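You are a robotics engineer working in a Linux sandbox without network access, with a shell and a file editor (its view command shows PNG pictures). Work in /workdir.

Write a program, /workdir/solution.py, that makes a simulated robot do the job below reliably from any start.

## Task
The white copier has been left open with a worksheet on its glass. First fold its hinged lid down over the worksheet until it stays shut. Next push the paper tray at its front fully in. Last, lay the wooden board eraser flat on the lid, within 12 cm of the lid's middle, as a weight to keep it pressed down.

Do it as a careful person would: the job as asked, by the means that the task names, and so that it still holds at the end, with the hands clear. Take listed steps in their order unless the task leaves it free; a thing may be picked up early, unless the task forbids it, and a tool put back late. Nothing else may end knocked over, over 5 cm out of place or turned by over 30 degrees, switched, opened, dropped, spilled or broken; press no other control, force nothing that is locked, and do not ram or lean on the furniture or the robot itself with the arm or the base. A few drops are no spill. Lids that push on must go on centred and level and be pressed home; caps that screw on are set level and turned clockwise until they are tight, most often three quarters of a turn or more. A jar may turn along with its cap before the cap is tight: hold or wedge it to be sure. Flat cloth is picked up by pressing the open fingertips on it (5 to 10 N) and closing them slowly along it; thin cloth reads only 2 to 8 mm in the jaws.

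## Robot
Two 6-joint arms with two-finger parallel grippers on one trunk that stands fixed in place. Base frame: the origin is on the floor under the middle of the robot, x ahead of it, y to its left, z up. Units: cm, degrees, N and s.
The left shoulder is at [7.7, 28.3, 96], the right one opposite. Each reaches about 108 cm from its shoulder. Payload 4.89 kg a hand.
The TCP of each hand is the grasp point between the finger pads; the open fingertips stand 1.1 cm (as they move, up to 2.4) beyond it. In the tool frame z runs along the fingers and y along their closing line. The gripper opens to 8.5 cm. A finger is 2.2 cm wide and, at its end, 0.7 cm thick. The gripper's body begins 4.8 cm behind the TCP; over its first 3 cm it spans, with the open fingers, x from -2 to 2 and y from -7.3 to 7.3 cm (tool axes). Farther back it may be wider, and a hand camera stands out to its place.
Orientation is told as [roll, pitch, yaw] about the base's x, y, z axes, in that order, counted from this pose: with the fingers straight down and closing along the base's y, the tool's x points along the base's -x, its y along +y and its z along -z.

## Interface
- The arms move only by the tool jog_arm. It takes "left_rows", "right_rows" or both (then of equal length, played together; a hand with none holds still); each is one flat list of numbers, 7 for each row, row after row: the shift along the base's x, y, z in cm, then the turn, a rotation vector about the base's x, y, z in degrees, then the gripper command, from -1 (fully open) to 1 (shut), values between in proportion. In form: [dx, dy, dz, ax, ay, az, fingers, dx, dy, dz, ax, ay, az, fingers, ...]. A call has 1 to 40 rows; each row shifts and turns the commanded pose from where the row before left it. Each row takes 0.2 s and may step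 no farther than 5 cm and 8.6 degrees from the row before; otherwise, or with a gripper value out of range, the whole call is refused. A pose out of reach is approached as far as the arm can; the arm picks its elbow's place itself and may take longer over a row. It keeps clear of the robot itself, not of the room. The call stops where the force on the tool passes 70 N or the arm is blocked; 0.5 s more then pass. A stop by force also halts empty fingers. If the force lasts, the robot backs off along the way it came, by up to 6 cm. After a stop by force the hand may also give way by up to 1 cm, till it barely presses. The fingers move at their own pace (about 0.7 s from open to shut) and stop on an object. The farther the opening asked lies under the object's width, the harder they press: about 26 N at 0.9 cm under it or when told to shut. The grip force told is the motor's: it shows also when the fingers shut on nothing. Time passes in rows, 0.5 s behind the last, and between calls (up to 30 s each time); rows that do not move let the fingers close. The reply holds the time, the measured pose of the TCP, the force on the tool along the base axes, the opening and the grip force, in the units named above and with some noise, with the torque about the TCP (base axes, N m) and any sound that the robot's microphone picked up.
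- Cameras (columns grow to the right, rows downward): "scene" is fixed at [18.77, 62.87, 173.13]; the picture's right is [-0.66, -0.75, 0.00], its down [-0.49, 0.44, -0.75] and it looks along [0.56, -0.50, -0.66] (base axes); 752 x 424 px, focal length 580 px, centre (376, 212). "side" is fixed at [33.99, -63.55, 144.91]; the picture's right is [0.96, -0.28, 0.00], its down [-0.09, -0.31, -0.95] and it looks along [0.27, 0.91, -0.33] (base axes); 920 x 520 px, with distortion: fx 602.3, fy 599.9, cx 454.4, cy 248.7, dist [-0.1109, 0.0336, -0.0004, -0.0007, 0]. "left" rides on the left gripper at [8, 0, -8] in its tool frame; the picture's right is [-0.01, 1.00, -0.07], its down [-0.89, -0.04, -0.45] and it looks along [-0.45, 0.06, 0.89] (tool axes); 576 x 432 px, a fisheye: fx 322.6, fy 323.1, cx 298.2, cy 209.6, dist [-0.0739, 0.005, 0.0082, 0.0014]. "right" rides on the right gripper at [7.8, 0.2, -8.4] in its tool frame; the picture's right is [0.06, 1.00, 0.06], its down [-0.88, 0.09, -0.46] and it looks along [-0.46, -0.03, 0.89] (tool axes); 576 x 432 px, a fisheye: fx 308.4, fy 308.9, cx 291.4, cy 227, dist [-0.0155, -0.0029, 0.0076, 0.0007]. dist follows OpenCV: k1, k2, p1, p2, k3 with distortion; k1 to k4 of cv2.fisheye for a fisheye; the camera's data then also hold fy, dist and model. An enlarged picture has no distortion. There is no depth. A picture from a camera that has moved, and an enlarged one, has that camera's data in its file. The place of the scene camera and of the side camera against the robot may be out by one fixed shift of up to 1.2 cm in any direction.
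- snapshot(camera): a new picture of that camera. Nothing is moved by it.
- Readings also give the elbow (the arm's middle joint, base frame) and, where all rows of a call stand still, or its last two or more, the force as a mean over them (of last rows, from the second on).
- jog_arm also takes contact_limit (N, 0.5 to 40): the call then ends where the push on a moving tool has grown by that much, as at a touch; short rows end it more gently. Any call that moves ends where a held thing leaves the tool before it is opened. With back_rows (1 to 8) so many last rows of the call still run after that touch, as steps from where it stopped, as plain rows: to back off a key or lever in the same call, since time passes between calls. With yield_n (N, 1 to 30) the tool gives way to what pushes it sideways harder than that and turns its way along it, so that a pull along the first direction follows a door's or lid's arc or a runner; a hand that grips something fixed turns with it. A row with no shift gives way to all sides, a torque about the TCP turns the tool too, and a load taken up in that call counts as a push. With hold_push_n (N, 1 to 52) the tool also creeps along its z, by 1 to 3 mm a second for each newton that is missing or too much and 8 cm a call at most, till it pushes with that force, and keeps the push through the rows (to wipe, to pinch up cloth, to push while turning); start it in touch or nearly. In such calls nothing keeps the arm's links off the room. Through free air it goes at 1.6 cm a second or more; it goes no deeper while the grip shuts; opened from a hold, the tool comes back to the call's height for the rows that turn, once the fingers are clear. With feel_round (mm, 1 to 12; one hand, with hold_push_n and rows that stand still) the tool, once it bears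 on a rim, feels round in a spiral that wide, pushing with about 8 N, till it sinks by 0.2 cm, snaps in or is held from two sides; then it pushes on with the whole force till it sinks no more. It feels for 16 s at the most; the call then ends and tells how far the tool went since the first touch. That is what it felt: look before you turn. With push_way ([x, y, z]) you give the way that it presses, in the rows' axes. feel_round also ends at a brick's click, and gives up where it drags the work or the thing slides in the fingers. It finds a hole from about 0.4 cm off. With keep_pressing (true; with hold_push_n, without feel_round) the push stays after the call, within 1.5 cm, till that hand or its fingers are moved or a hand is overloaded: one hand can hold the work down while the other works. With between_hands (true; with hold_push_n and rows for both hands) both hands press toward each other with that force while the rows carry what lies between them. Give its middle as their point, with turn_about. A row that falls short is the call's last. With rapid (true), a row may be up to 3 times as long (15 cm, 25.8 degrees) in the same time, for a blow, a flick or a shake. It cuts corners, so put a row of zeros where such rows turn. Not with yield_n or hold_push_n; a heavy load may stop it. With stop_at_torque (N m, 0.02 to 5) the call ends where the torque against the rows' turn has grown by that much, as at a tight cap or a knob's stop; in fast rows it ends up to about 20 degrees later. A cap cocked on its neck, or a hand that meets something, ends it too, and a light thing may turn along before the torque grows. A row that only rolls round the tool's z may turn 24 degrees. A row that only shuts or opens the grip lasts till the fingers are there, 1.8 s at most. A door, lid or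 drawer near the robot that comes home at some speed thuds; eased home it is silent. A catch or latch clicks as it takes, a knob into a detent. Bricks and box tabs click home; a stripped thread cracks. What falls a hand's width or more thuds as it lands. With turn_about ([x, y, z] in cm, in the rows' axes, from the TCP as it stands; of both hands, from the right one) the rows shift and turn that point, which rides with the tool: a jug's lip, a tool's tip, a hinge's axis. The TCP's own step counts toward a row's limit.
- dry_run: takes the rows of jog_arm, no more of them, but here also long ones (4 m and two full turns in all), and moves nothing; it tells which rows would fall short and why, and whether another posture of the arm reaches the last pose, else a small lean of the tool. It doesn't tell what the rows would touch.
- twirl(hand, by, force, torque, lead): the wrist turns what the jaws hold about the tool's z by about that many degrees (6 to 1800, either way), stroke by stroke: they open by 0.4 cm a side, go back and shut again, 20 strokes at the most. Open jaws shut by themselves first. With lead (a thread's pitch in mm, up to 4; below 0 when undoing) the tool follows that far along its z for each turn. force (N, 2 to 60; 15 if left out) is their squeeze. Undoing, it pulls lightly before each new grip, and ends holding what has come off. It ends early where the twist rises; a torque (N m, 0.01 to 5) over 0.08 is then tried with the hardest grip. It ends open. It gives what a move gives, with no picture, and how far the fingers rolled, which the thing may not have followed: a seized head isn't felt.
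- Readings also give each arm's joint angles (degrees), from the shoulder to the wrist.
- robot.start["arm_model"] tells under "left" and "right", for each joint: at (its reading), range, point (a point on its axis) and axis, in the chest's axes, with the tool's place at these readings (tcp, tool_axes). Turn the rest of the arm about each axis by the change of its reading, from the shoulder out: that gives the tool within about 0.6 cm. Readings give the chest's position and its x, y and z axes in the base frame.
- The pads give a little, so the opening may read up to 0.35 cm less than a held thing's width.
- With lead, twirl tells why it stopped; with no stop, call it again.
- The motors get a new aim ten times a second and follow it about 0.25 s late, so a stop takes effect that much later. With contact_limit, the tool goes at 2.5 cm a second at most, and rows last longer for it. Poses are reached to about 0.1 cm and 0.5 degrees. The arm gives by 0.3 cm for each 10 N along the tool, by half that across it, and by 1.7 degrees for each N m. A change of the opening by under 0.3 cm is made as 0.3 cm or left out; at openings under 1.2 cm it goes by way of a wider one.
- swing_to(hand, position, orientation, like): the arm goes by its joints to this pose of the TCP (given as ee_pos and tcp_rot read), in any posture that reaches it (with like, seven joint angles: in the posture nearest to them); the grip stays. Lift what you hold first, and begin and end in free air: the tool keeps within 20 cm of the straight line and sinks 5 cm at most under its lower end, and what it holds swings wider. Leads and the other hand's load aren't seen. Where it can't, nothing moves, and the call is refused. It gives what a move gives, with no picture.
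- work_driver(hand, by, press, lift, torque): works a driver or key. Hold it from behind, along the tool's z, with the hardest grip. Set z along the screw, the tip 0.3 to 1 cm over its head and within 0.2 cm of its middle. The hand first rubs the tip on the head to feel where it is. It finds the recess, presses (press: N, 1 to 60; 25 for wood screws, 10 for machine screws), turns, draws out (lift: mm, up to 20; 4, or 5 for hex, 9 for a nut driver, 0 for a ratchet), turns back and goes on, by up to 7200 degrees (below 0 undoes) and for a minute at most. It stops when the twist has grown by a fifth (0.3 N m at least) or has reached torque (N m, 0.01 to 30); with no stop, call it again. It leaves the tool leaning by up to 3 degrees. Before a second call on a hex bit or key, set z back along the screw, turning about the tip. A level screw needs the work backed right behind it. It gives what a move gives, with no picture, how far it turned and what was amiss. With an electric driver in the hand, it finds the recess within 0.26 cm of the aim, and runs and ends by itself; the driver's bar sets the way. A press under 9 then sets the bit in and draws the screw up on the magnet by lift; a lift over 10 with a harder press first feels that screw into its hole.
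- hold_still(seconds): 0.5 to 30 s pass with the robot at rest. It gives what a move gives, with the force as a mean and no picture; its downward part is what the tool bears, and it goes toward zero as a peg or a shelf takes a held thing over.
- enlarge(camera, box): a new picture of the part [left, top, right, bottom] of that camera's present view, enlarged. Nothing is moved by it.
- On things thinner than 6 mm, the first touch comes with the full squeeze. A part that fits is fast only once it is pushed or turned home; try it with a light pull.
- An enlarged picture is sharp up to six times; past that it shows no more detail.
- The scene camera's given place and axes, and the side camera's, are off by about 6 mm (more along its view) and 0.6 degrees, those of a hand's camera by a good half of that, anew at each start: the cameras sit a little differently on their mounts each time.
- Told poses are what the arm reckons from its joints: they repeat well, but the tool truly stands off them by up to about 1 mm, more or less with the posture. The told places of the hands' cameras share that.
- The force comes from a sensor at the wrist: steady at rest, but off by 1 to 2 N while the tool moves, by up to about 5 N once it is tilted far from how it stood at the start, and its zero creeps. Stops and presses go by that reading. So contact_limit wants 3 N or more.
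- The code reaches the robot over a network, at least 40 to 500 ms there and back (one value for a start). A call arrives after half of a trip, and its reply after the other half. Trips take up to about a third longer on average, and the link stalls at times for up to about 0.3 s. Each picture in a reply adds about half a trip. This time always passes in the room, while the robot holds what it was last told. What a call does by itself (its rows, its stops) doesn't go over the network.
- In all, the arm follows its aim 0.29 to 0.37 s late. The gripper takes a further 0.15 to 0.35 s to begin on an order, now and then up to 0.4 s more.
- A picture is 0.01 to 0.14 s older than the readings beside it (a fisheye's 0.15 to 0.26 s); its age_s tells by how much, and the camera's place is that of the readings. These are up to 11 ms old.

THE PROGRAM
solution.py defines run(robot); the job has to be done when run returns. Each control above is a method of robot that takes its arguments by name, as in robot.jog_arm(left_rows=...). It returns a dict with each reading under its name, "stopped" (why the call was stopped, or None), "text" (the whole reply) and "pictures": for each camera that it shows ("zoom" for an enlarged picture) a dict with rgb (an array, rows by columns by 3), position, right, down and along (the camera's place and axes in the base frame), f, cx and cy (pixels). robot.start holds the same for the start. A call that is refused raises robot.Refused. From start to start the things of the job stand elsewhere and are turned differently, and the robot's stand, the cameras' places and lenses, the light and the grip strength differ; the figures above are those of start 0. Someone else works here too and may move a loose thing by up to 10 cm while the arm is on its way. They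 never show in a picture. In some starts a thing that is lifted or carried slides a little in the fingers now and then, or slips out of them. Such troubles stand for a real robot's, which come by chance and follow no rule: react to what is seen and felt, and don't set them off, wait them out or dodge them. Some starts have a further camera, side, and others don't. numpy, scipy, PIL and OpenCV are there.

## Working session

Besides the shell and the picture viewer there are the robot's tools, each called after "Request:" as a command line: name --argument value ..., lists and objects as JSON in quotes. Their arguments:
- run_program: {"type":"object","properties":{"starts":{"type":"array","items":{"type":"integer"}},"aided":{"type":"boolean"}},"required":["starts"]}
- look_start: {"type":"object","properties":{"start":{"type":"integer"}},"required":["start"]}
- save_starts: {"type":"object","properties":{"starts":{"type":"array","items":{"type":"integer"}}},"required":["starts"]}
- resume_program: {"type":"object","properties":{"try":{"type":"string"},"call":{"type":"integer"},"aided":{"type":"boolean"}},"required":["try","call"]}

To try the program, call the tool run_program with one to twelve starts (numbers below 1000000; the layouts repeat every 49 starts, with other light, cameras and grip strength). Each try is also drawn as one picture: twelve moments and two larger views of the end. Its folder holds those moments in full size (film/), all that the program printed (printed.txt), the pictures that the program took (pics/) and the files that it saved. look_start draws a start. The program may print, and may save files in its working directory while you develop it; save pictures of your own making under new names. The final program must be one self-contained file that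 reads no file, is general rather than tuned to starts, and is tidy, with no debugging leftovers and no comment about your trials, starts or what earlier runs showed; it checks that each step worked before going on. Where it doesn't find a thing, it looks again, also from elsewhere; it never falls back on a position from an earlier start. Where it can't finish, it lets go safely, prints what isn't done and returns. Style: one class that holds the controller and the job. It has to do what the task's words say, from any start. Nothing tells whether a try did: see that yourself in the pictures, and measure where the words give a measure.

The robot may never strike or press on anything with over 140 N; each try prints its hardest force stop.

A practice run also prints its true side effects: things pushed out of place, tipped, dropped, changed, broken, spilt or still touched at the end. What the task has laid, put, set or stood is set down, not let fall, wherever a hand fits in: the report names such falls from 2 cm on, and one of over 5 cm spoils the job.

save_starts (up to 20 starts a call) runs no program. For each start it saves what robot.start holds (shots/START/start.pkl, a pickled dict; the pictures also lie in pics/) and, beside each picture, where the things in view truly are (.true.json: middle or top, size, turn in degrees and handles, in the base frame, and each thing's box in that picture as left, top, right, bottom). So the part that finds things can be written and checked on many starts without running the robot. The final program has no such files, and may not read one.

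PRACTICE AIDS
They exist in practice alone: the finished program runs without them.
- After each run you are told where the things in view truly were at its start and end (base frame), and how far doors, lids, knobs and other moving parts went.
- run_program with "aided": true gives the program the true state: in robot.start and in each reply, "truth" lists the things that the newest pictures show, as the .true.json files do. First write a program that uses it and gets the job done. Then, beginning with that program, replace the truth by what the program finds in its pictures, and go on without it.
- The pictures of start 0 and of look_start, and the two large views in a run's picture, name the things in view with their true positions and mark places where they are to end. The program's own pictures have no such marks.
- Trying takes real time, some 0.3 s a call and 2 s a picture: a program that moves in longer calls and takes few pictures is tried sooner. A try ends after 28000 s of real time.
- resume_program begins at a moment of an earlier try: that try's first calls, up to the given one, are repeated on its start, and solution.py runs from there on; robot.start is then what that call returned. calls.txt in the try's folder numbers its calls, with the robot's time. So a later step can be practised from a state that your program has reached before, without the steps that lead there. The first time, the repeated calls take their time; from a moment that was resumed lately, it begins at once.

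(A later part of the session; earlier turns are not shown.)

```bash
cd /workdir && cat parts/20* parts/30* 
```

```text
    # ---------------------------------------------------------------- seeing the eraser

    def warmth(self, view):
        """An image in which wood is bright, and both the black shelf and the white copier are dark."""
        if "warmth" not in view:
            red, _, blue = np.moveaxis(cv2.GaussianBlur(self.balanced(view), (0, 0), 0.6), -1, 0)
            view["warmth"] = 340 * (red - blue) / (red + 0.6)
        return view["warmth"]

    def spot_eraser(self, views, support, roll):
        """Likely poses of the eraser on the shelf or the lid, lying on its felt or rolled onto its side."""
        face = self.turn("x", roll)
        height = abs(face[2]) @ ERASER
        top = self.grid(np.arange(-38, 12, 0.4), np.arange(-44, 54, 0.4), [support[5] + height]).reshape(125, -1, 3)
        patch = self.grid(range(-19, 20), range(-19, 20), [0]).reshape(39, 39, 3) * 0.4
        plane, found = 0, []
        for view in views:
            lens = self.eye(view)[0]
            values, free = self.sample(view, self.warmth(view), top)
            behind = top + (top - lens) * (height + 0.1) / (lens[2] - top[..., 2:])
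            free &= ~self.hidden(top, lens, [BODY, LID]) & (self.box_distance(behind, [support]) < 0)
            plane = plane + np.float32(np.clip(values / 60, 0, 1) - 0.5) * free
        for heading in self.turn("z", np.arange(0, 180, 5)[:, None]):
            beyond = self.box_distance(patch @ heading @ face + WOOD_MIDDLE, [WOOD])
            pattern = np.float32(beyond < 0) - np.float32(0.6) * ((beyond > 0) & (beyond < 1.5))
            _, score, _, (column, row) = cv2.minMaxLoc(cv2.matchTemplate(plane, pattern, cv2.TM_CCORR))
            found.append((score, top[row + 19, column + 19] - height / 2 * Z, heading))
        _, middle, heading = max(found, key=lambda option: option[0])
        return [(middle + 1.3 * heading @ aside - axes @ WOOD_MIDDLE * (1, 1, 0), axes)
                for axes in (heading @ self.turn("x", way) for way in {roll, -roll}) for aside in (0 * X, X, -X, Y, -Y)]

    def wood_outline(self, eye):
        """The outline of the wood in the eraser's own frame; from the felt's side only a flank or an end shows."""
        box = np.reshape(WOOD, (3, 2))
        if eye[2] < WOOD[4]:
            axis = int(abs(eye[1]) > ERASER[1])
            box[axis] = np.sign(eye[axis]) * (box[axis, 1] - EDGE_RADIUS) + np.array([-EDGE_RADIUS, EDGE_RADIUS])
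        return self.outline(box.ravel(), EDGE_RADIUS, eye, 0.5)

    def fit_eraser(self, views, eraser, spreads=LYING, reaches=(1.2, 0.8, 0.4, 0.2)):
        """Adjust a pose of the eraser to the outline of its wood.

        Returns the pose, how many points of the outline are shown, the share of them that agrees, a score,
        and the backing: how many hold the pose in the direction in which it is least certain.
        """
        (middle, axes), moved = eraser, np.zeros(7)
        order = [0, 2, 1, 3, 5, 4] if self.on_side(axes) else list(range(6))
        for reach in reaches:
            rows, misses, pixels, expected = [], [], [], 0
            for view in views:
                lens = self.eye(view)[0]
                rim, out = self.wood_outline((lens - middle) @ axes)
                points, ways = middle + (rim + moved[6] * out) @ axes.T, out @ axes.T
                span = int(reach * view["f"] / np.linalg.norm(lens - middle)) + 2
                miss, clear, pixel = self.edges(view, self.warmth(view), points, ways, span)
                values, shown, _ = self.profiles(view, self.warmth(view), points, ways, span + 3)
                shown &= ~self.hidden(points + 0.3 * ways, lens, [BODY, LID])
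                expected += (shown & (clear | (values[:, -1] < 40))).sum()
                rows.append(np.column_stack([out, np.cross(rim, out), np.ones(len(rim))])[clear & shown])
                misses.append(miss[clear & shown])
                pixels.append(pixel[clear & shown])
            rows, misses, pixels = map(np.concatenate, (rows, misses, pixels))
            step = self.solve(rows, misses, np.hypot(pixels, 0.12), -moved, np.append(spreads[order], SWELL))
            middle, axes = middle + axes @ step[:3], axes @ Rotation.from_rotvec(step[3:6]).as_matrix()
            moved += step
        agreeing = rows[abs(misses - rows @ step) < pixels + 0.15][:, order[:2]]
        share = len(agreeing) / (expected + 2)
        return SimpleNamespace(pose=(middle, axes), shown=expected, share=share, score=share ** 2 * expected,
                               backing=np.linalg.eigvalsh(agreeing.T @ agreeing)[0])

    def see_eraser(self, views, from_afar=False, trusted=False):
        """Note where the views show the eraser. A trusted pose is kept unless they speak against it.

        Only views from afar show enough of it to tell that it has rolled onto its side.
        """
        guesses = [self.eraser] if self.eraser else []
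        rolls = (0, 90) if from_afar or (self.eraser and self.on_side(self.eraser[1])) else (0,)
        for support, roll in itertools.product((SHELF, LID), rolls):
            guesses += self.spot_eraser(views, support, roll)
        fits = [self.fit_eraser(views, guess) for guess in guesses]
        for fit in fits:
            if not self.can_rest(fit.pose):
                fit.score = 0.0
            elif self.on_side(fit.pose[1]):
                mirrored = fit.pose[0] + 2 * fit.pose[1] @ WOOD_MIDDLE, fit.pose[1] @ self.turn("x", 180)
                fit.pose = max(fit.pose, mirrored, key=lambda pose: self.felt_shown(views[-1], pose))
                fit.score *= 0.6 + 0.35 * self.felt_shown(views[-1], fit.pose)
        top = max(fit.score for fit in fits)
        sure = [fit for fit in fits if fit.share > (0.83 if self.on_side(fit.pose[1]) else 0.58)
                and fit.backing > 2.5 and fit.score > 0.8 * top]
        if sure:
            middle, axes = max(sure, key=lambda fit: fit.score).pose
            end_for_end = axes[:, 0] @ guesses[0][1][:, 0] < 0
            self.note_eraser((middle, axes @ self.turn("z", 180 * end_for_end)))
        elif not trusted or (fits[0].shown > 10 and fits[0].share < 0.4):
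            self.note_eraser(None)

    def can_rest(self, eraser):
        """Whether the eraser could lie so: borne under its middle, and not inside the copier."""
        borne = self.box_distance(self.footprint(eraser)[0][None], [SHELF, LID])[0] < 0.8
        return borne and self.box_distance(self.eraser_points(eraser), [COPIER_BOX]).min() > -0.7

    def felt_shown(self, view, eraser):
        """The share of the felt's free edge that shows, for an eraser that lies on its side."""
        middle, axes = eraser
        points = middle + self.grid((-1.2, -2.2), range(-5, 6), [0])[:, [1, 2, 0]] @ axes.T + ERASER[1] / 2 * Z
        values, free = self.sample(view, cv2.blur(self.balanced(view).mean(-1), (3, 3)), points.reshape(2, -1, 3))
        felt, beyond = values
        return np.mean(free.all(0) & (felt < 0.4) & ((felt > 1.3 * beyond) | (beyond > 0.5)))

    @staticmethod
    def on_side(axes):
        return abs(axes[2, 2]) < 0.7

    def eraser_points(self, eraser):
        """Points along the eraser's four long edges."""
        middle, axes = eraser
        return middle + (self.grid((-1, -0.5, 0, 0.5, 1), (-1, 1), (-1, 1)) * ERASER / 2) @ axes.T

    def note_eraser(self, eraser):
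        """Remember where the eraser lies, so that the arms go round it."""
        self.eraser, self.loose = eraser, []
        if eraser is not None:
            half = abs(eraser[1]) @ ERASER / 2
            self.loose = [np.column_stack([eraser[0] - half, eraser[0] + half]).ravel()]

    def see_held(self, hand):
        """Check how the eraser sits in the fingers: it may have slid, or rolled onto another face as they shut."""
        views, (place, turn), (middle, axes) = [self.look(hand)], self.pose(hand), self.held[hand]
        faces = sorted(axes @ self.turn("x", [[0], [90], [180], [270]]), key=lambda face: face[2, 2])
        faces = faces[1:3] if self.opening[hand] < NARROW_GRIP else faces[:1]
        fits = [self.fit_eraser(views, (place + turn @ middle, turn @ face), GRIPPED) for face in faces]
        middle, axes = max(fits, key=lambda fit: fit.score / (0.3 + abs((fit.pose[0] - place) @ turn[:, 1]))).pose
        self.held[hand] = (middle - place) @ turn, turn.T @ axes

    # ---------------------------------------------------------------- the arms' model

    def pose(self, hand):
        """The TCP's measured place and axes."""
        place = (np.array(self.reading[hand + "_ee_pos"]) - self.origin) @ self.axes
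        return place, self.axes.T @ self.turn("xyz", self.reading[hand + "_tcp_rot"]) @ FINGERS_DOWN

    def joints(self, hand):
        return np.delete(np.array(self.reading[hand + "_joint angles"], float), 2)

    def forward(self, hand, joints):
        """For rows of joint angles: the TCP's places and axes, and balls that fill the arm."""
        side = 1 if hand == "right" else -1
        pan, lift, bend, nod, swing, roll = np.radians(np.atleast_2d(joints)).T[..., None]
        out = (np.cos(pan) * X + side * np.sin(pan) * Y) @ self.axes
        inward = side * np.cross(Z, out)
        base = (self.base[hand] - self.origin) @ self.axes
        upper = UPPER_ARM * (np.sin(lift) * out + np.cos(lift) * Z)
        fore = FOREARM * (np.sin(lift + bend) * out + np.cos(lift + bend) * Z)
        ahead = np.cos(nod - lift - bend) * out + np.sin(nod - lift - bend) * Z
        z = np.cos(swing) * inward + side * np.sin(swing) * np.cross(inward, ahead)
        x = -np.cos(roll) * ahead - side * np.sin(roll) * np.cross(z, ahead)
        elbow, wrist = base + upper, base + upper + fore
        centre = wrist + WRIST_ASIDE * inward + WRIST_AHEAD * ahead
        balls = [(base + 13.8 * inward + t * upper, 7.0) for t in (0, 0.25, 0.5, 0.75, 1)]
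        balls += [(elbow + 1.5 * inward + 0.06 * fore, 7.7)]
        balls += [(elbow + 0.7 * inward + t * fore, 5.0) for t in np.linspace(0.2, 0.9, 8)]
        balls += [(wrist - 1.7 * inward - 0.17 * fore, 5.0), (wrist - 0.3 * inward + 0.02 * fore, 5.2)]
        balls += [(wrist + t * inward, 5.2) for t in (5, 10, 14.5)]
        balls += [(centre - t * ahead, 5.2) for t in (5, -1)]
        balls += [(centre + t * z, radius) for t, radius in ((-1.5, 5.2), (3, 5.2), (8, 4.6), (11.5, 4.0))]
        return (centre + TOOL_LENGTH * z, np.stack([x, np.cross(z, x), z], -1),
                np.stack([b[0] for b in balls], 1), np.array([b[1] for b in balls]))

    def inverse(self, hand, places, turns):
        """Joint angles (elbow up) for poses of the TCP, and which of them the arm can take."""
        side = 1 if hand == "right" else -1
        places = np.atleast_2d(places)
        turns = self.axes @ np.broadcast_to(turns, (len(places), 3, 3))
        x, z = turns[..., 0], turns[..., 2]
        centre = places @ self.axes.T + self.origin - self.base[hand] - TOOL_LENGTH * z
        aside = WRIST_ASIDE / np.hypot(centre[:, 0], centre[:, 1])
        pan = side * np.arctan2(centre[:, 1], centre[:, 0]) - np.arcsin(np.minimum(aside, 1))
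        out = np.outer(np.cos(pan), X) + np.outer(side * np.sin(pan), Y)
        inward = side * np.cross(Z, out)
        ahead = side * np.cross(z, inward)
        ahead /= np.linalg.norm(ahead, axis=1, keepdims=True) + 1e-9
        wrist = centre - WRIST_AHEAD * ahead
        far, high = (wrist * out).sum(1), wrist[:, 2]
        cosine = (far ** 2 + high ** 2 - UPPER_ARM ** 2 - FOREARM ** 2) / (2 * UPPER_ARM * FOREARM)
        bend = np.arccos(np.clip(cosine, -1, 1))
        lift = np.arctan2(far, high) - np.arctan2(FOREARM * np.sin(bend), UPPER_ARM + FOREARM * np.cos(bend))
        nod = lift + bend + np.arctan2(ahead[:, 2], (ahead * out).sum(1))
        swing = np.arccos(np.clip((z * inward).sum(1), -1, 1))
        roll = side * np.arctan2((np.cross(x, ahead) * z).sum(1), -(x * ahead).sum(1))
        joints = np.degrees(np.stack([pan, lift, bend, nod, swing, roll], 1))
        return joints, (aside < 0.6) & np.all((joints > JOINTS_LOW) & (joints < JOINTS_HIGH), 1)

    @staticmethod
    def finger_reach(opening):
        """How far the fingertips stand beyond the TCP."""
        return np.sqrt(5.75 ** 2 - (opening / 2 - 0.57) ** 2) - 3.3

    def linkage(self, opening):
        """Points (y, z in the tool frame) along the outer link of a finger."""
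        swung = np.arccos((opening / 2 - 0.57) / 5.75) - 1.002
        knuckle = 3.06 + 3.18 * np.cos(swung), -8.35 + 3.18 * np.sin(swung)
        return np.linspace((opening / 2 + 2.55, self.finger_reach(opening) - 5.1), knuckle, 5)

    def finger_balls(self, opening):
        """Balls (x, y, z, radius in the tool frame) that amply cover the fingers and the palm in a picture."""
        half, tip, link = opening / 2, self.finger_reach(opening), self.linkage(opening)
        root = half + 0.75, tip - 4.45
        spine = np.vstack([np.linspace((half + 0.35, tip - 0.3), root, 7), np.linspace(root, (1.3, -7.5), 7), link,
                           np.linspace((0, -7), link[-1], 5), np.linspace(root, link[2], 4)])
        fingers = [(x, side * y, z, 0.8) for y, z in spine for x in (-0.8, 0.1, 0.95) for side in (-1, 1)]
        palm = self.grid((-1.2, 0, 1.2), np.arange(-2, 2.1, 0.5), (-5.6, -6.6), [0.8])
        return np.vstack([fingers, palm])

    def hand_balls(self, hand, opening):
        """Balls (x, y, z, radius in the tool frame) that outline the gripper and what it holds."""
        half, tip = opening / 2, self.finger_reach(opening)
        quarter = [(HALF_FINGER, half + 0.75, tip, 0), (0.6, half + 1.0, tip - 1.3, 0.45),
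                   (0.7, half + 1.1, tip - 3.3, 0.5), (1.1, half + 0.75, tip - 4.45, 0.6),
                   (0, 1.2, -6.6, 2.0), (0.8, 2.0, -8.8, 2.3)]
        quarter += [(0.85, y, z, 0.62) for y, z in self.linkage(opening)]
        balls = [(a * x, b * y, z, r) for x, y, z, r in quarter for a in (-1, 1) for b in (-1, 1)]
        lens, along = self.mount[hand]
        balls += [(*(lens - 1.9 * along), 2.1), (5.8, 0, -11.2, 1.3)]
        balls += [(-4.15, y, z, 1.3) for y in (-1.4, 1.4) for z in (-9.0, -11.6)]
        if hand in self.held:
            balls += [(*point, 0) for point in self.eraser_points(self.held[hand])]
        return np.array(balls)

    def bulk(self, hand, joints):
        """A coarse set of balls for a whole arm with its hand."""
        place, turn, centres, radii = self.forward(hand, joints)
        ends = [place + turn @ point for point in ((0, 0, -4), self.mount[hand][0])]
        return np.concatenate([centres, np.stack(ends, 1)], 1), np.append(radii, (7.5, 3.5))

    def gaps(self, hand, joints, opening=None, other=None):
        """The free space round each ball of the arm; other is the other arm's bulk, if it counts."""
        place, turn, centres, radii = self.forward(hand, joints)
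        balls = self.hand_balls(hand, self.opening[hand] if opening is None else opening)
        centres = np.concatenate([centres, place[:, None] + balls[:, :3] @ turn.transpose(0, 2, 1)], 1)
        tray = (TRAY_HANDLE[0] - self.tray_out, -28, -13, 13, SHELF_Z, -9.8)
        boxes = [COPIER_BOX, OUTPUT_SHELF, tray, *self.room, *([] if other is None else self.loose)]
        gaps = np.minimum(self.box_distance(centres, boxes),
                          self.box_distance(centres @ self.axes.T + self.origin, TRUNK))
        if self.lid_angle:
            lid = np.add(LID, (-1.6, 0, 0, 0, -0.5, 0.5))
            gaps = np.minimum(gaps, self.box_distance(centres @ self.turn("y", self.lid_angle), [lid]))
        gaps -= np.append(radii, balls[:, 3])
        if other is None:
            return gaps
        (own, own_radii), (theirs, their_radii) = self.bulk(hand, joints), other
        flat = theirs.reshape(-1, 3)
        squares = (own ** 2).sum(-1)[..., None] + (flat ** 2).sum(-1) - 2 * own @ flat.T
        apart = (np.sqrt(np.maximum(squares, 0)) - np.tile(their_radii, len(theirs))).min(-1)
        return np.concatenate([gaps, apart - own_radii - 3.0], 1)

    def room_at(self, hand, places, turns, opening=None):
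        """The least free space round the arm at each pose; far below zero where it can't reach."""
        joints, possible = self.inverse(hand, places, turns)
        room = np.full(len(joints), -99.0)
        if possible.any():
            room[possible] = self.gaps(hand, joints[possible], opening).min(1)
        return room
```

```bash
cd /workdir && cat parts/40* parts/45* parts/50*
```

```text
    # ---------------------------------------------------------------- planning and moving

    @staticmethod
    def other(hand):
        return "left" if hand == "right" else "right"

    @staticmethod
    def resample(path, spacing):
        """The path through joint space in even steps; the spacing may differ from leg to leg."""
        legs = np.linalg.norm(np.diff(path, axis=0) * CM_PER_DEGREE, axis=1)
        along = np.append(0, np.cumsum(legs / spacing + 1e-9))
        marks = np.linspace(0, along[-1], int(np.ceil(along[-1])) + 2)
        return np.stack([np.interp(marks, along, angles) for angles in np.transpose(path)], 1)

    def relax(self, hand, path, other, berth):
        """Bend a path, with its ends fixed, till it keeps the berth from all things where it can."""
        first = path * CM_PER_DEGREE
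        tangent = first[2:] - first[:-2]
        tangent /= np.linalg.norm(tangent, axis=1, keepdims=True) + 1e-9
        probes = np.vstack([np.zeros(6), 0.02 * np.eye(6)])

        def across(vectors):
            return vectors - tangent * (vectors * tangent).sum(1, keepdims=True)

        def crowding(joints):
            gaps = self.gaps(hand, joints, other=other)
            least = gaps.min(1)
            least -= 0.15 * np.log(np.exp((least[:, None] - gaps) / 0.15).sum(1))
            beyond = np.maximum(JOINTS_LOW - joints, 0) + np.maximum(joints - JOINTS_HIGH, 0)
            return (4 * np.maximum(2 - least, 0) ** 2 + 0.08 * np.maximum(berth - least, 0) ** 2
                    + (beyond ** 2).sum(1))

        def cost(values):
            shift = across(values.reshape(-1, 6))
            tried = (first[1:-1] + shift)[:, None] + probes
            crowd = crowding(tried.reshape(-1, 6) / CM_PER_DEGREE).reshape(-1, 7)
            steps = np.diff(np.pad(shift, ((1, 1), (0, 0))), axis=0)
            slope = (crowd[:, 1:] - crowd[:, :1]) / 0.02 - np.diff(steps, axis=0) + 0.01 * shift
            return crowd[:, 0].sum() + 0.5 * (steps ** 2).sum() + 0.005 * (shift ** 2).sum(), across(slope).ravel()

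        found = minimize(cost, np.zeros(tangent.size), jac=True, method="L-BFGS-B", options={"maxfun": 50})
        return (first + np.pad(across(found.x.reshape(-1, 6)), ((1, 1), (0, 0)))) / CM_PER_DEGREE

    def gate(self, hand, joints):
        """For a hand down beside the copier, the postures that lead it up and out over the lid."""
        place, turn = (value[0] for value in self.forward(hand, joints)[:2])
        if place[1] > LID[2] or place[0] < -36 or place[2] > 12:
            return []
        way, possible = self.inverse(hand, [(*place[:2], max(place[2], 4)), (place[0] - 3, -18, 10)], turn)
        return list(way[possible])

    def routes(self, hand, start, goal):
        """Lists of postures to pass on the way to the goal, the most direct first."""
        out, back = self.gate(hand, start), self.gate(hand, goal)[::-1]
        detours = ([start, *out][-1] + [*back, goal][0]) / 2 + self.random.normal((0, -25, 10, -15, 0, 0), 12, (7, 6))
        direct = [[], out + back] if out and back else [out + back]
        return direct + [[*out, detour, *back] for detour in np.clip(detours, JOINTS_LOW, JOINTS_HIGH)]

    def plan(self, hand, goal, routes=None, berth=8.0):
        """A clear path of joint angles from where the arm is to the goal."""
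        start = self.joints(hand)
        other = self.bulk(self.other(hand), self.joints(self.other(hand)))
        enough = min(self.gaps(hand, [start, goal], other=other).min(), 1.8) - 0.3
        tried = []
        for route in routes or self.routes(hand, start, goal):
            path = self.relax(hand, self.resample([start, *route, goal], 3.0), other, berth)
            tried.append((self.gaps(hand, self.resample(path, 0.7), other=other).min(), path))
            if tried[-1][0] >= enough:
                break
        room, path = max(tried, key=lambda option: option[0])
        if room < min(enough, 0.25):
            raise RuntimeError(f"the {hand} arm has no clear way")
        return path

    def rows(self, hand, places, turns):
        """The rows that take the hand from where it is through the poses."""
        place, turn = self.pose(hand)
        turns = np.concatenate([[turn], np.broadcast_to(turns, (len(places), 3, 3))])
        shifts = np.diff(np.vstack([place, places]), axis=0)
        spins = Rotation.from_matrix(turns[1:] @ turns[:-1].transpose(0, 2, 1)).as_rotvec(degrees=True)
        grip = np.full(len(places), 1 - 2 * self.asked[hand] / WIDE_OPEN)
        return {hand + "_rows": np.column_stack([shifts @ self.axes.T, spins @ self.axes.T, grip]).ravel().tolist()}

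    def jog(self, hand, places, turns, check=False, **options):
        """Go through the poses, a row for each. Returns why the arm was stopped, or None."""
        turns = np.broadcast_to(turns, (len(places), 3, 3))
        for part in np.array_split(np.arange(len(places)), -(-len(places) // 40)):
            rows = self.rows(hand, places[part], turns[part])
            if check and "fall short" in self.robot.dry_run(**rows)["text"]:
                return "the pose is out of reach"
            self.reading = self.robot.jog_arm(**rows, **options)
            self.opening[hand] = float(np.clip(self.reading[hand + "_opening"], 0, WIDE_OPEN))
            if self.reading["stopped"]:
                return self.reading["stopped"]
        return None

    def follow(self, hand, path, limit=None):
        """Follow a path of joint angles; the less room there is, the slower, and feeling for a touch."""
        fine = self.resample(path, 0.5)
        places, turns = self.forward(hand, fine)[:2]
        legs = np.linalg.norm(np.diff(fine, axis=0) * CM_PER_DEGREE, axis=1) + 1e-6
        spins = self.angle(turns[:-1], turns[1:])
        travel = np.max([np.linalg.norm(np.diff(places, axis=0), axis=1), spins / 2.1, legs / 1.6], 0)
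        pace = np.clip(0.45 * self.gaps(hand, fine).min(1)[1:], 0.5, 3.2)
        joints = self.resample(fine, pace * legs / travel)[1:]
        tight = (np.convolve(self.gaps(hand, joints).min(1) < 2.5, np.ones(3))[1:-1] > 0) | bool(limit)
        for part in np.split(np.arange(len(joints)), np.flatnonzero(np.diff(tight)) + 1):
            options = {"contact_limit": limit or 15} if tight[part[0]] else {}
            stopped = self.jog(hand, *self.forward(hand, joints[part])[:2], check=True, **options)
            if stopped:
                return stopped
        return None

    def go(self, hand, goal):
        """Take the arm to a posture through free air."""
        stopped = self.follow(hand, self.plan(hand, goal))
        if stopped or np.linalg.norm(self.pose(hand)[0] - self.forward(hand, goal)[0][0]) > 1.5:
            raise RuntimeError(f"the {hand} arm did not arrive ({stopped})")

    @staticmethod
    def between(start, end, count):
        """So many poses on the straight way from one pose to another, without the first."""
        share = np.arange(1, count + 1)[:, None] / count
        spin = Rotation.from_matrix(end[1] @ start[1].T).as_rotvec()
        return start[0] + share * (end[0] - start[0]), Rotation.from_rotvec(share * spin).as_matrix() @ start[1]

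    def line(self, hand, place, turn=None, step=0.8, **options):
        """Move straight to a pose, by step cm a row. Returns why the arm was stopped, or None."""
        start = self.pose(hand)
        turn = start[1] if turn is None else turn
        count = int(max(np.linalg.norm(place - start[0]), self.angle(start[1], turn) / 2.5) / step) + 1
        return self.jog(hand, *self.between(start, (place, turn), count), **options)

    def shift(self, hand, by, **options):
        return self.line(hand, self.pose(hand)[0] + by, **options)

    def set_jaws(self, hand, opening, rows=1):
        """Ask for an opening, reached evenly over so many rows, and wait for the fingers."""
        opening = min(opening, WIDE_OPEN)
        if abs(opening - self.asked[hand]) < 0.05:
            return
        ramp = np.append(np.linspace(self.opening[hand], opening, rows + 1)[1:], [opening] * 3)
        self.asked[hand] = opening
        flat = np.column_stack([np.zeros((len(ramp), 6)), 1 - 2 * ramp / WIDE_OPEN]).ravel().tolist()
        self.reading = self.robot.jog_arm(**{hand + "_rows": flat})
        self.opening[hand] = float(np.clip(self.reading[hand + "_opening"], 0, WIDE_OPEN))

    def make_way(self, hand, postures):
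        """Park the other arm where it is well clear of these postures of the working one."""
        idle = self.other(hand)
        needed, now = self.bulk(hand, postures), self.joints(idle)
        room_only = self.gaps(idle, now).shape[1]
        if self.gaps(idle, now, other=needed)[:, room_only:].min() > 7:
            return
        spots = np.array([(pan, lift, bend, lift + bend, 90, np.clip(now[5], -60, 60)) for pan, lift, bend
                          in self.grid(np.arange(-90, 51, 10), (-28, -15), (70, 90, 110))])
        both = self.bulk(hand, np.vstack([postures, self.joints(hand)]))
        merit = np.minimum(self.gaps(idle, spots, other=both).min(1), 14)
        merit -= 0.02 * np.linalg.norm((spots - now) * CM_PER_DEGREE, axis=1)
        self.go(idle, spots[merit.argmax()])

    def fingertip(self, turns, toward, opening=0.0):
        """From the TCP to the part of the fingertips that leads in a direction."""
        lead = np.clip(12 * (toward @ turns), -1, 1) * (HALF_FINGER, 0 if opening else 0.7, 0)
        return np.einsum("...ij,...j->...i", turns, lead + self.finger_reach(opening) * Z)

    def best_stroke(self, tips, turns, drawbacks, toward, least):
        """Of strokes (rows of fingertip places and tool axes) the roomiest: its hand and postures."""
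        turns = np.broadcast_to(turns, (*tips.shape, 3)).reshape(-1, 3, 3)
        places = tips.reshape(-1, 3) - self.fingertip(turns, toward)
        options = []
        for hand in HANDS:
            joints, possible = self.inverse(hand, places, turns)
            possible = possible.reshape(len(tips), -1).all(1)
            for path, drawback in zip(joints.reshape(len(tips), -1, 6)[possible], drawbacks[possible]):
                gaps = self.gaps(hand, path, 0.0)
                slack = np.minimum(path - JOINTS_LOW, JOINTS_HIGH - path).min()
                merit = 3 * min(gaps.min(), 1.1) + 0.3 * min(gaps[:, :ARM_BALLS].min(), 7) + 0.06 * min(slack, 12)
                if gaps.min() > least:
                    options.append((merit - drawback + 0.3 * (hand == "right"), hand, path))
        if not options:
            raise RuntimeError("neither arm reaches there")
        return max(options, key=lambda option: option[0])[1:]

    def begin_stroke(self, hand, path):
        self.make_way(hand, path)
        self.set_jaws(hand, 0.0)
        self.go(hand, path[0])

    def press_home(self, hand, way, home, limits, enough):
        """Press along a way, with rising force limits, till it gives no more or has gone far enough.

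        Returns how far short of home the fingertips stand.
        """
        def short():
            place, turn = self.pose(hand)
            return home - (place + self.fingertip(turn, way)) @ way

        self.shift(hand, (short() + 2.2) * way, step=0.12, contact_limit=limits[0])
        for limit in limits[1:]:
            before = short()
            if before < enough:
                break
            self.shift(hand, (max(before, 0) + 0.2 + limit / 25) * way, step=0.12, contact_limit=limit)
            if short() < 0.6 and before - short() < 0.15:
                break
        return short()

    # ---------------------------------------------------------------- going to look

    def viewpoints(self, hand, target, distance):
        """Postures from which the hand's camera sees the target past the fingers, and their merits."""
        lens, along = self.mount[hand]
        angles = self.grid(range(-150, 181, 30), range(-40, 41, 10), range(-40, 41, 10))
        turns = self.turn("zyx", angles) @ FINGERS_DOWN
        sights = turns @ self.turn("y", 8) @ along
        joints, possible = self.inverse(hand, target - distance * sights - turns @ lens, turns)
        possible &= ~self.hidden(target, target - distance * sights, [COPIER_BOX])
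        joints, sights = joints[possible], sights[possible]
        if not len(joints):
            return joints, np.zeros(0)
        travel = np.linalg.norm((joints - self.joints(hand)) * CM_PER_DEGREE, axis=1)
        room = self.gaps(hand, joints).min(1)
        return joints[room > 2], (np.minimum(room, 5) - travel / 60 - 8 * sights[:, 2])[room > 2]

    def survey(self, hand, target):
        """Look down on a place; the first time twice, with the hand turned about, to learn how its camera sits."""
        joints, merits = self.viewpoints(hand, target, 33)
        if not len(joints):
            return []
        chosen = [merits.argmax()]
        if hand not in self.surveyed:
            sides = self.forward(hand, joints)[1][:, :, 0]
            chosen.append((merits - 3 * sides @ sides[chosen[0]]).argmax())
        self.make_way(hand, joints[chosen])
        views = []
        for posture in joints[chosen]:
            self.go(hand, posture)
            views.append(self.look(hand))
        self.surveyed.add(hand)
        self.fit_copier(views)
        return views

    def glance(self, pitch, yaw):
        """Tilt and turn both hands where they began, in the base frame, and take pictures with all cameras."""
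        self.origin, self.axes = np.zeros(3), np.eye(3)
        for hand in HANDS:
            (place,), (turn,) = self.forward(hand, self.home[hand])[:2]
            tilted = self.turn("yz", (pitch, yaw)) @ turn
            places = place + np.outer((0.5, 1), (tilted - turn) @ Z * TOOL_LENGTH)
            possible = self.inverse(hand, places, tilted)[1]
            if possible.any():
                self.line(hand, places[possible][0], tilted, step=2.0)
        return self.look_round()

    def find_copier(self):
        """Look ahead with both hands, and then to the sides, till they have had the open copier before them."""
        views = [self.view(camera, picture) for camera, picture in self.robot.start["pictures"].items()]
        glances, looked = [(-20, 0), (-25, 30), (-25, -30), (-25, 80), (-25, -80), (-35, 0)], []
        while glances:
            pitch, yaw = glances.pop(0)
            views += self.glance(pitch, yaw)
            looked.append(yaw)
            if not self.place_copier(views):
                continue
            bearing = np.degrees(np.arctan2(self.origin[1], self.origin[0]))
            glances.sort(key=lambda glance: abs(glance[1] - bearing))
            if abs(np.array(looked) - bearing).min() < 50:
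                self.lid_angle = self.see_lid(views)
                for view in views:
                    view["lid_angle"] = self.lid_angle
                self.tray_out = self.see_tray(views)
                if self.tray_out is not None:
                    return
        raise RuntimeError("the copier is not to be seen")

    def find_eraser(self):
        """Look for the eraser beside the copier, on it and on its far side, with either hand."""
        for target in (STRIP_SIGHT, STRIP_SIGHT - 4 * X - 2 * Y, LID_MIDDLE + Z, LID_MIDDLE + 36 * Y):
            for hand in sorted(HANDS, key=lambda h: (h not in self.surveyed, h != self.working)):
                views = self.survey(hand, target)
                if views:
                    self.see_eraser(views, from_afar=True)
                if self.eraser:
                    return
        raise RuntimeError("the eraser is not to be seen")

    # ---------------------------------------------------------------- the lid and the tray

    def lid_stroke(self):
        """The hand and the postures that lead the lid's free edge down along its arc."""
        angles = np.radians(np.linspace(min(self.lid_angle + 12, 86), 4, 16))
        arc = LID_PRESS_RADIUS * np.stack([-np.cos(angles), 0 * angles, np.sin(angles)], 1)
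        slope, yaw, aside = self.grid(range(25, 76, 10), range(-45, 46, 15), (-8, 0, 8)).T
        tips = arc + (LID_MIDDLE[1] + aside)[:, None, None] * Y
        turns = self.turn("yz", np.column_stack([slope - 90, yaw]))[:, None] @ FINGERS_DOWN
        angle, self.lid_angle = self.lid_angle, 0.0
        try:
            return self.best_stroke(tips, turns, abs(slope - 55) / 30 + abs(yaw) / 25 + abs(aside) / 15, -Z, 0.6)
        finally:
            self.lid_angle = angle

    def shut_lid(self):
        """Fold the lid down with the closed fingertips and press it home."""
        hand, path = self.lid_stroke()
        self.begin_stroke(hand, path)
        stopped = self.jog(hand, *self.forward(hand, self.resample(path, 1.5)[1:])[:2])
        short = np.inf if stopped else self.press_home(hand, -Z, -LID_MIDDLE[2], (12, 20, 30, 40), -np.inf)
        self.shift(hand, 3 * Z if stopped else 7 * Z - X)
        views = self.look_round()
        self.lid_angle = self.see_lid(views)
        if abs(short) > 1.4 or self.lid_angle > 5:
            raise RuntimeError("the lid did not stay shut")
        self.lid_angle, self.felt_height = 0.0, self.origin[2] + short
        self.fit_copier([dict(view, lid_angle=0.0) for view in views])

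    def tray_stroke(self):
        """The hand and the postures that push the tray in; the fingers may begin steeper and more from the side."""
        ahead = np.append(np.linspace(self.tray_out + 3.5, 0.8, 6), 0)
        styles = self.grid(range(-150, 181, 30), (20, 35, 65, 95), (10, 20, 35, 50, 65), range(-75, 76, 15), (0, 30),
                           (-3, 0, 3))
        spin, first, last, yaw, wider, aside = styles[abs(styles[:, 3]) + styles[:, 4] < 91].T[..., None]
        early = ahead / ahead[0]
        slopes, yaws = last + (first - last) * early, yaw + np.copysign(wider, yaw) * early
        tips = TRAY_HANDLE + np.stack(np.broadcast_arrays(-ahead, aside, -np.maximum(slopes - 55, 0) / 33), -1)
        angles = np.stack(np.broadcast_arrays(spin, slopes - 90, yaws), -1)
        turns = (self.turn("zyz", angles.reshape(-1, 3)) @ FINGERS_DOWN).reshape(*tips.shape, 3)
        drawbacks = np.maximum(first, last) / 50 + abs(yaw) / 50 + abs(np.sin(np.radians(spin))) / 2 + abs(aside) / 10
        drawbacks += wider / 15 + np.maximum(abs(yaw) + wider - first - 55, 0) / 8 + (last < 20)
        out, self.tray_out = self.tray_out, -3.0
        try:
            return self.best_stroke(tips, turns, drawbacks[:, 0], X, 0.1)
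        finally:
            self.tray_out = out

    def push_tray(self):
        """Push the tray in by its handle till it stands against its stop."""
        hand, path = self.tray_stroke()
        self.begin_stroke(hand, path)
        self.follow(hand, path[:-1], limit=35)
        short = self.press_home(hand, X, TRAY_HANDLE[0], (7, 15, 24, 35), -0.1)
        self.shift(hand, -2 * X)
        self.jog(hand, *self.forward(hand, self.resample([self.joints(hand), path[3], path[2]], 1.5)[1:])[:2])
        views = self.look_round()
        if short < -1.0:
            short += self.refit_copier(views)
        else:
            self.fit_copier(views)
        seen = self.see_tray(views)
        if seen is None:
            self.follow(hand, path[2::-1], limit=15)
            seen = self.see_tray(self.survey(hand, TRAY_HANDLE - 3 * X))
        self.tray_out = max(seen or 0.0, short)
        if short > 0.6 or self.tray_out > 1.4:
            raise RuntimeError("the tray did not go fully in")
        self.tray_out = 0.0
```

```bash
cd /workdir && cat parts/60*
```

```text
    # ---------------------------------------------------------------- choosing a grasp

    def footprint(self, eraser):
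        """The eraser's foot point, its heading as a turn about z, its width and its height."""
        middle, axes = eraser
        width, height = ERASER[:0:-1] if self.on_side(axes) else ERASER[1:]
        heading = self.turn("z", np.degrees(np.arctan2(axes[1, 0], axes[0, 0])))
        return middle - height / 2 * Z, heading, width, height

    def grasp_poses(self, eraser, styles):
        """TCP poses and held widths for grasp styles: rows of flip, pitch, roll, shift along, across, up."""
        foot, heading, width, height = self.footprint(eraser)
        turns = heading @ self.turn("zyx", styles[:, :3]) @ FINGERS_DOWN
        roll = np.radians(styles[:, 2])
        spans = width * np.cos(roll) + (height - 0.8) * abs(np.sin(roll))
        tips = styles[:, 3:] + 1.7 * self.on_side(eraser[1]) * Z
        tips[:, 2] += 0.65 - 0.8 * abs(roll) + HALF_FINGER * abs(turns[:, 2, 0]) + (spans / 2 + 0.7) * abs(np.sin(roll))
        tips[:, 1] += (height / 2 + 0.4 - tips[:, 2]) * np.tan(roll)
        return foot + tips @ heading.T - self.finger_reach(spans)[:, None] * turns[..., 2], turns, spans

    def rate_grasps(self, eraser, styles):
        """The best of these grasps with either hand: its merit, free space, hand, style and opening."""
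        places, turns, spans = self.grasp_poses(eraser, styles)
        play = 3.2 if self.on_side(eraser[1]) else 1.7
        openings = np.minimum(np.round(2 * (spans + play + 2 * abs(styles[:, 4]))) / 2, WIDE_OPEN)
        flaw = (((styles[:, 1:] / (80, 24, 5.5, 2.2, 1.3)) ** 2).sum(1) + (styles[:, 2] / 26) ** 6
                + abs(styles[:, 2]) * (styles[:, 5] / 10 + abs(styles[:, 4]) / 60))
        options = []
        for hand, opening in itertools.product(HANDS, np.unique(openings)):
            rows = np.flatnonzero(openings == opening)
            room = self.room_at(hand, places[rows], turns[rows], opening)
            above = places[rows] + self.way_out(turns[rows])
            room = np.minimum(room, self.room_at(hand, above, turns[rows], opening))
            room[~self.inverse(hand, above + 8.5 * Z, turns[rows])[1]] -= 1.0
            room[~self.reaches_lid(hand, places[rows] - eraser[0], turns[rows])] -= 3.0
            merit = 1.6 * np.minimum(room, 1) + 0.35 * np.clip(room - 1, 0, 1.2) - 0.5 - 0.6 * flaw[rows]
            best = merit.argmax()
            options.append((merit[best], room[best], hand, styles[rows[best]], opening))
        return max(options, key=lambda option: option[0])

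    def reaches_lid(self, hand, offsets, turns):
        """Which of the grasps (the TCP from the eraser's middle, and its axes) can bring it over the lid."""
        goal = LID_MIDDLE - 7.5 * X + (ERASER[2] / 2 + CARRY_HEIGHT) * Z
        return np.any([self.inverse(hand, goal + offsets @ spin.T, spin @ turns)[1]
                       for spin in self.turn("z", [[-60], [0], [60]])], 0)

    def best_grasp(self, eraser):
        """The best grasp, sought roughly first and then finely."""
        styles = self.grid((0, 180), range(-56, 57, 8), range(-24, 25, 3),
                           (-3.6, -1.8, 0, 1.8, 3.6), (-1, 0, 1), (0, 0.5))
        rough = self.rate_grasps(eraser, styles)[3]
        return self.rate_grasps(eraser, rough + self.grid([0], range(-6, 7, 2), np.arange(-2, 2.1, 0.5),
                                                          (-0.5, 0, 0.5), [0], [0]))

    @staticmethod
    def way_out(turns):
        """The shift, upward in the plane of the pads, that takes the fingers off the eraser."""
        way = Z - turns[..., 1] * turns[..., 2:, 1]
        return CLEARANCE * way / np.linalg.norm(way, axis=-1, keepdims=True)

    # ---------------------------------------------------------------- choosing a drag or a push

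    @staticmethod
    def worth(eraser, merit):
        """What a place on the shelf is worth that allows a grasp of this merit: less near the shelf's edges."""
        return min(merit, 1.2) - np.maximum(SHELF[0:4:2] - eraser[0][:2] + (5, 3), 0) @ (0.08, 0.2)

    def better_places(self, eraser, merit):
        """Shifts along the shelf after which the eraser is easier to grasp, with their worth, the best first."""
        middle, axes = eraser
        options = []
        for goal in self.grid((-23.5, -21, -17, -12), (-28.6, -29.8, -31, -32), middle[2:]):
            if goal[1] + abs(axes[1]) @ ERASER / 2 < BODY[2] - 1:
                worth = self.worth((goal, axes), self.best_grasp((goal, axes))[0])
                options.append((worth - 0.01 * np.linalg.norm(goal - middle), goal - middle))
        return sorted((option for option in options if option[0] > merit + 0.1), key=lambda option: -option[0])

    @staticmethod
    def beside(spots):
        """Whether spots, given along and across the eraser, lie outside its top."""
        return (abs(spots) > ERASER[:2] / 2).any(-1)

    def slide_poses(self, eraser, styles, shift):
        """TCP poses with the shut fingertips on the shifted eraser's top, or below it if they are beside it.

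        The styles are rows of spin, pitch, the wrist's y, and the fingertips' place along and across the eraser.
        """
        foot, heading, _, height = self.footprint(eraser)
        spots = foot + height * Z + shift + styles[:, 3:] @ heading.T[:2]
        lean = np.degrees(np.arcsin(np.clip((spots[:, 1] - styles[:, 2]) / (TOOL_LENGTH + 2), -1, 1)))
        turns = self.turn("zxy", np.column_stack(np.broadcast_arrays(styles[:, 0], lean, styles[:, 1]))) @ FINGERS_DOWN
        shafts = (self.finger_reach(0.0) - PUSH_DEPTH) * turns[..., 2]
        return spots - np.where(self.beside(styles[:, None, 3:]), shafts, self.fingertip(turns, -Z)), turns

    def slide_room(self, hand, eraser, styles, shifts, room=np.inf):
        """Narrow down the room that each style leaves by its poses at these shifts."""
        room = np.full(len(styles), room, float)
        for shift in shifts:
            fit = room > LEAST_ROOM
            if fit.any():
                there = self.room_at(hand, *self.slide_poses(eraser, styles[fit], shift), 0.0)
                room[fit] = np.minimum(room[fit], there)
        return room

    def rate_slide(self, hand, eraser, styles, way, at_start):
        """How well each style serves for the fingertips' way, from 0 to 1, given the room at its start."""
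        shifts = way[-1], way[len(way) // 2], way[-1] + SLIDE_HOVER * Z
        room = self.slide_room(hand, eraser, styles, shifts, at_start)
        return (0.4 + np.minimum(room, 1.2) / 2) * (room > LEAST_ROOM) * (1 if hand in self.surveyed else 0.8)

    def best_drag(self, eraser, merit):
        """The most useful drag by its top that a hand has room for, as hand, style and way, or None."""
        foot, heading, width, height = self.footprint(eraser)
        styles = self.grid(range(-150, 181, 30), range(-60, 21, 10), (-32, -30, *np.arange(-28.5, -18, 0.8)),
                           (-4, -2, 0, 2, 4), (-1, 0, 1))
        spots = foot + styles[:, 3:] @ heading.T[:2]
        places, best = self.better_places(eraser, merit), (0.0, None)
        for hand in HANDS:
            at_start = self.slide_room(hand, eraser, styles, (0, SLIDE_HOVER * Z))
            for (worth, whole), part in itertools.product(places, (1, 0.4)):
                gain, shift = part * (worth - max(merit, min(worth, 0) - 0.5)), part * whole
                if gain < best[0]:
                    continue
                lead = SHELF_FRICTION * height * (shift @ heading)[:2] / np.linalg.norm(shift)
                borne = (np.minimum(spots, spots + shift)[:, :2] > np.add(SHELF[0:4:2], 1)).all(1)
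                tipping = (abs(styles[:, 3:] + lead) - np.array([ERASER[0], width]) / 2).max(1)
                flaw = (styles[:, 1] / 150) ** 2 + (((styles[:, 3:] + lead / 3) / (12, 3)) ** 2).sum(1)
                flaw += 3 * np.maximum(tipping + 0.4, 0)
                way = np.linspace(0 * shift, shift, int(np.linalg.norm(shift) / SLIDE_STEP) + 2)
                scores = gain * np.exp(-1.2 * flaw) * self.rate_slide(hand, eraser, styles, way, at_start * borne)
                if scores.max() > best[0]:
                    best = scores.max(), (hand, styles[scores.argmax()], way)
        return best[1]

    def pushes(self, eraser, finger, inward):
        """Ever longer pushes square to a face, from a point of the eraser's frame: the way and the pose after it."""
        (middle, axes), heading = eraser, self.footprint(eraser)[1]
        spin = self.turn("z", np.degrees(SLIDE_STEP * np.cross(finger, inward)[2] / FRICTION_RADIUS ** 2))
        way = [middle + heading @ (finger + gone * inward) for gone in np.linspace(0, PUSH_GAP, 3)]
        for step in range(1, 31):
            middle, axes, heading = middle + SLIDE_STEP * heading @ inward, spin @ axes, spin @ heading
            if ((middle[:2] < np.add(SHELF[0:4:2], (3.2, 2.2))) & (middle[:2] < eraser[0][:2])).any():
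                return
            if (self.eraser_points((middle, axes))[:, :2] > (-2, BODY[2])).any():
                return
            way.append(middle + heading @ (finger + PUSH_GAP * inward))
            if step % 3 == 0:
                yield np.array(way) - way[0], (middle, axes)

    def best_push(self, eraser, merit):
        """The most useful push against a side or an end, as hand, style and way, or None.

        Where no push leads to a grasp at once, it is a gain to get nearer to the shelf's open corner.
        """
        def prospect(pose, grasp_merit):
            worth = self.worth(pose, max(grasp_merit, 0.15 * grasp_merit - 0.7))
            return worth - abs(pose[0][:2] - OPEN_CORNER) @ (0.08, 0.12)

        size = np.array([ERASER[0], self.footprint(eraser)[2], 0])
        grasps = self.grid((0, 180), range(-54, 55, 12), range(-21, 22, 2), (-3.6, 0, 3.6), [0], [0])
        best = 0.03, None
        for out, offset in itertools.product((X, -X, Y, -Y), (-0.75, -0.35, 0, 0.35, 0.75)):
            finger = (out + offset * np.cross(Z, out)) * size / 2 + (SHAFT_RADIUS + PUSH_GAP) * out
            styles = self.grid(range(-165, 181, 15), range(-40, 11, 10), np.arange(-30, -18, 0.5), *finger[:2, None])
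            at_start = {hand: self.slide_room(hand, eraser, styles, (0, SLIDE_HOVER * Z)) for hand in HANDS}
            hands = [hand for hand in HANDS if at_start[hand].max() > LEAST_ROOM]
            for way, pushed in self.pushes(eraser, finger, -out) if hands else []:
                gain = prospect(pushed, self.rate_grasps(pushed, grasps)[0]) - prospect(eraser, merit)
                for hand in hands if gain > best[0] else []:
                    scores = gain * self.rate_slide(hand, eraser, styles, way, at_start[hand]) ** 0.5
                    scores *= 1 - (styles[:, 1] / 120) ** 2
                    if scores.max() > best[0]:
                        best = scores.max(), (hand, styles[scores.argmax()], way)
        return best[1]
```

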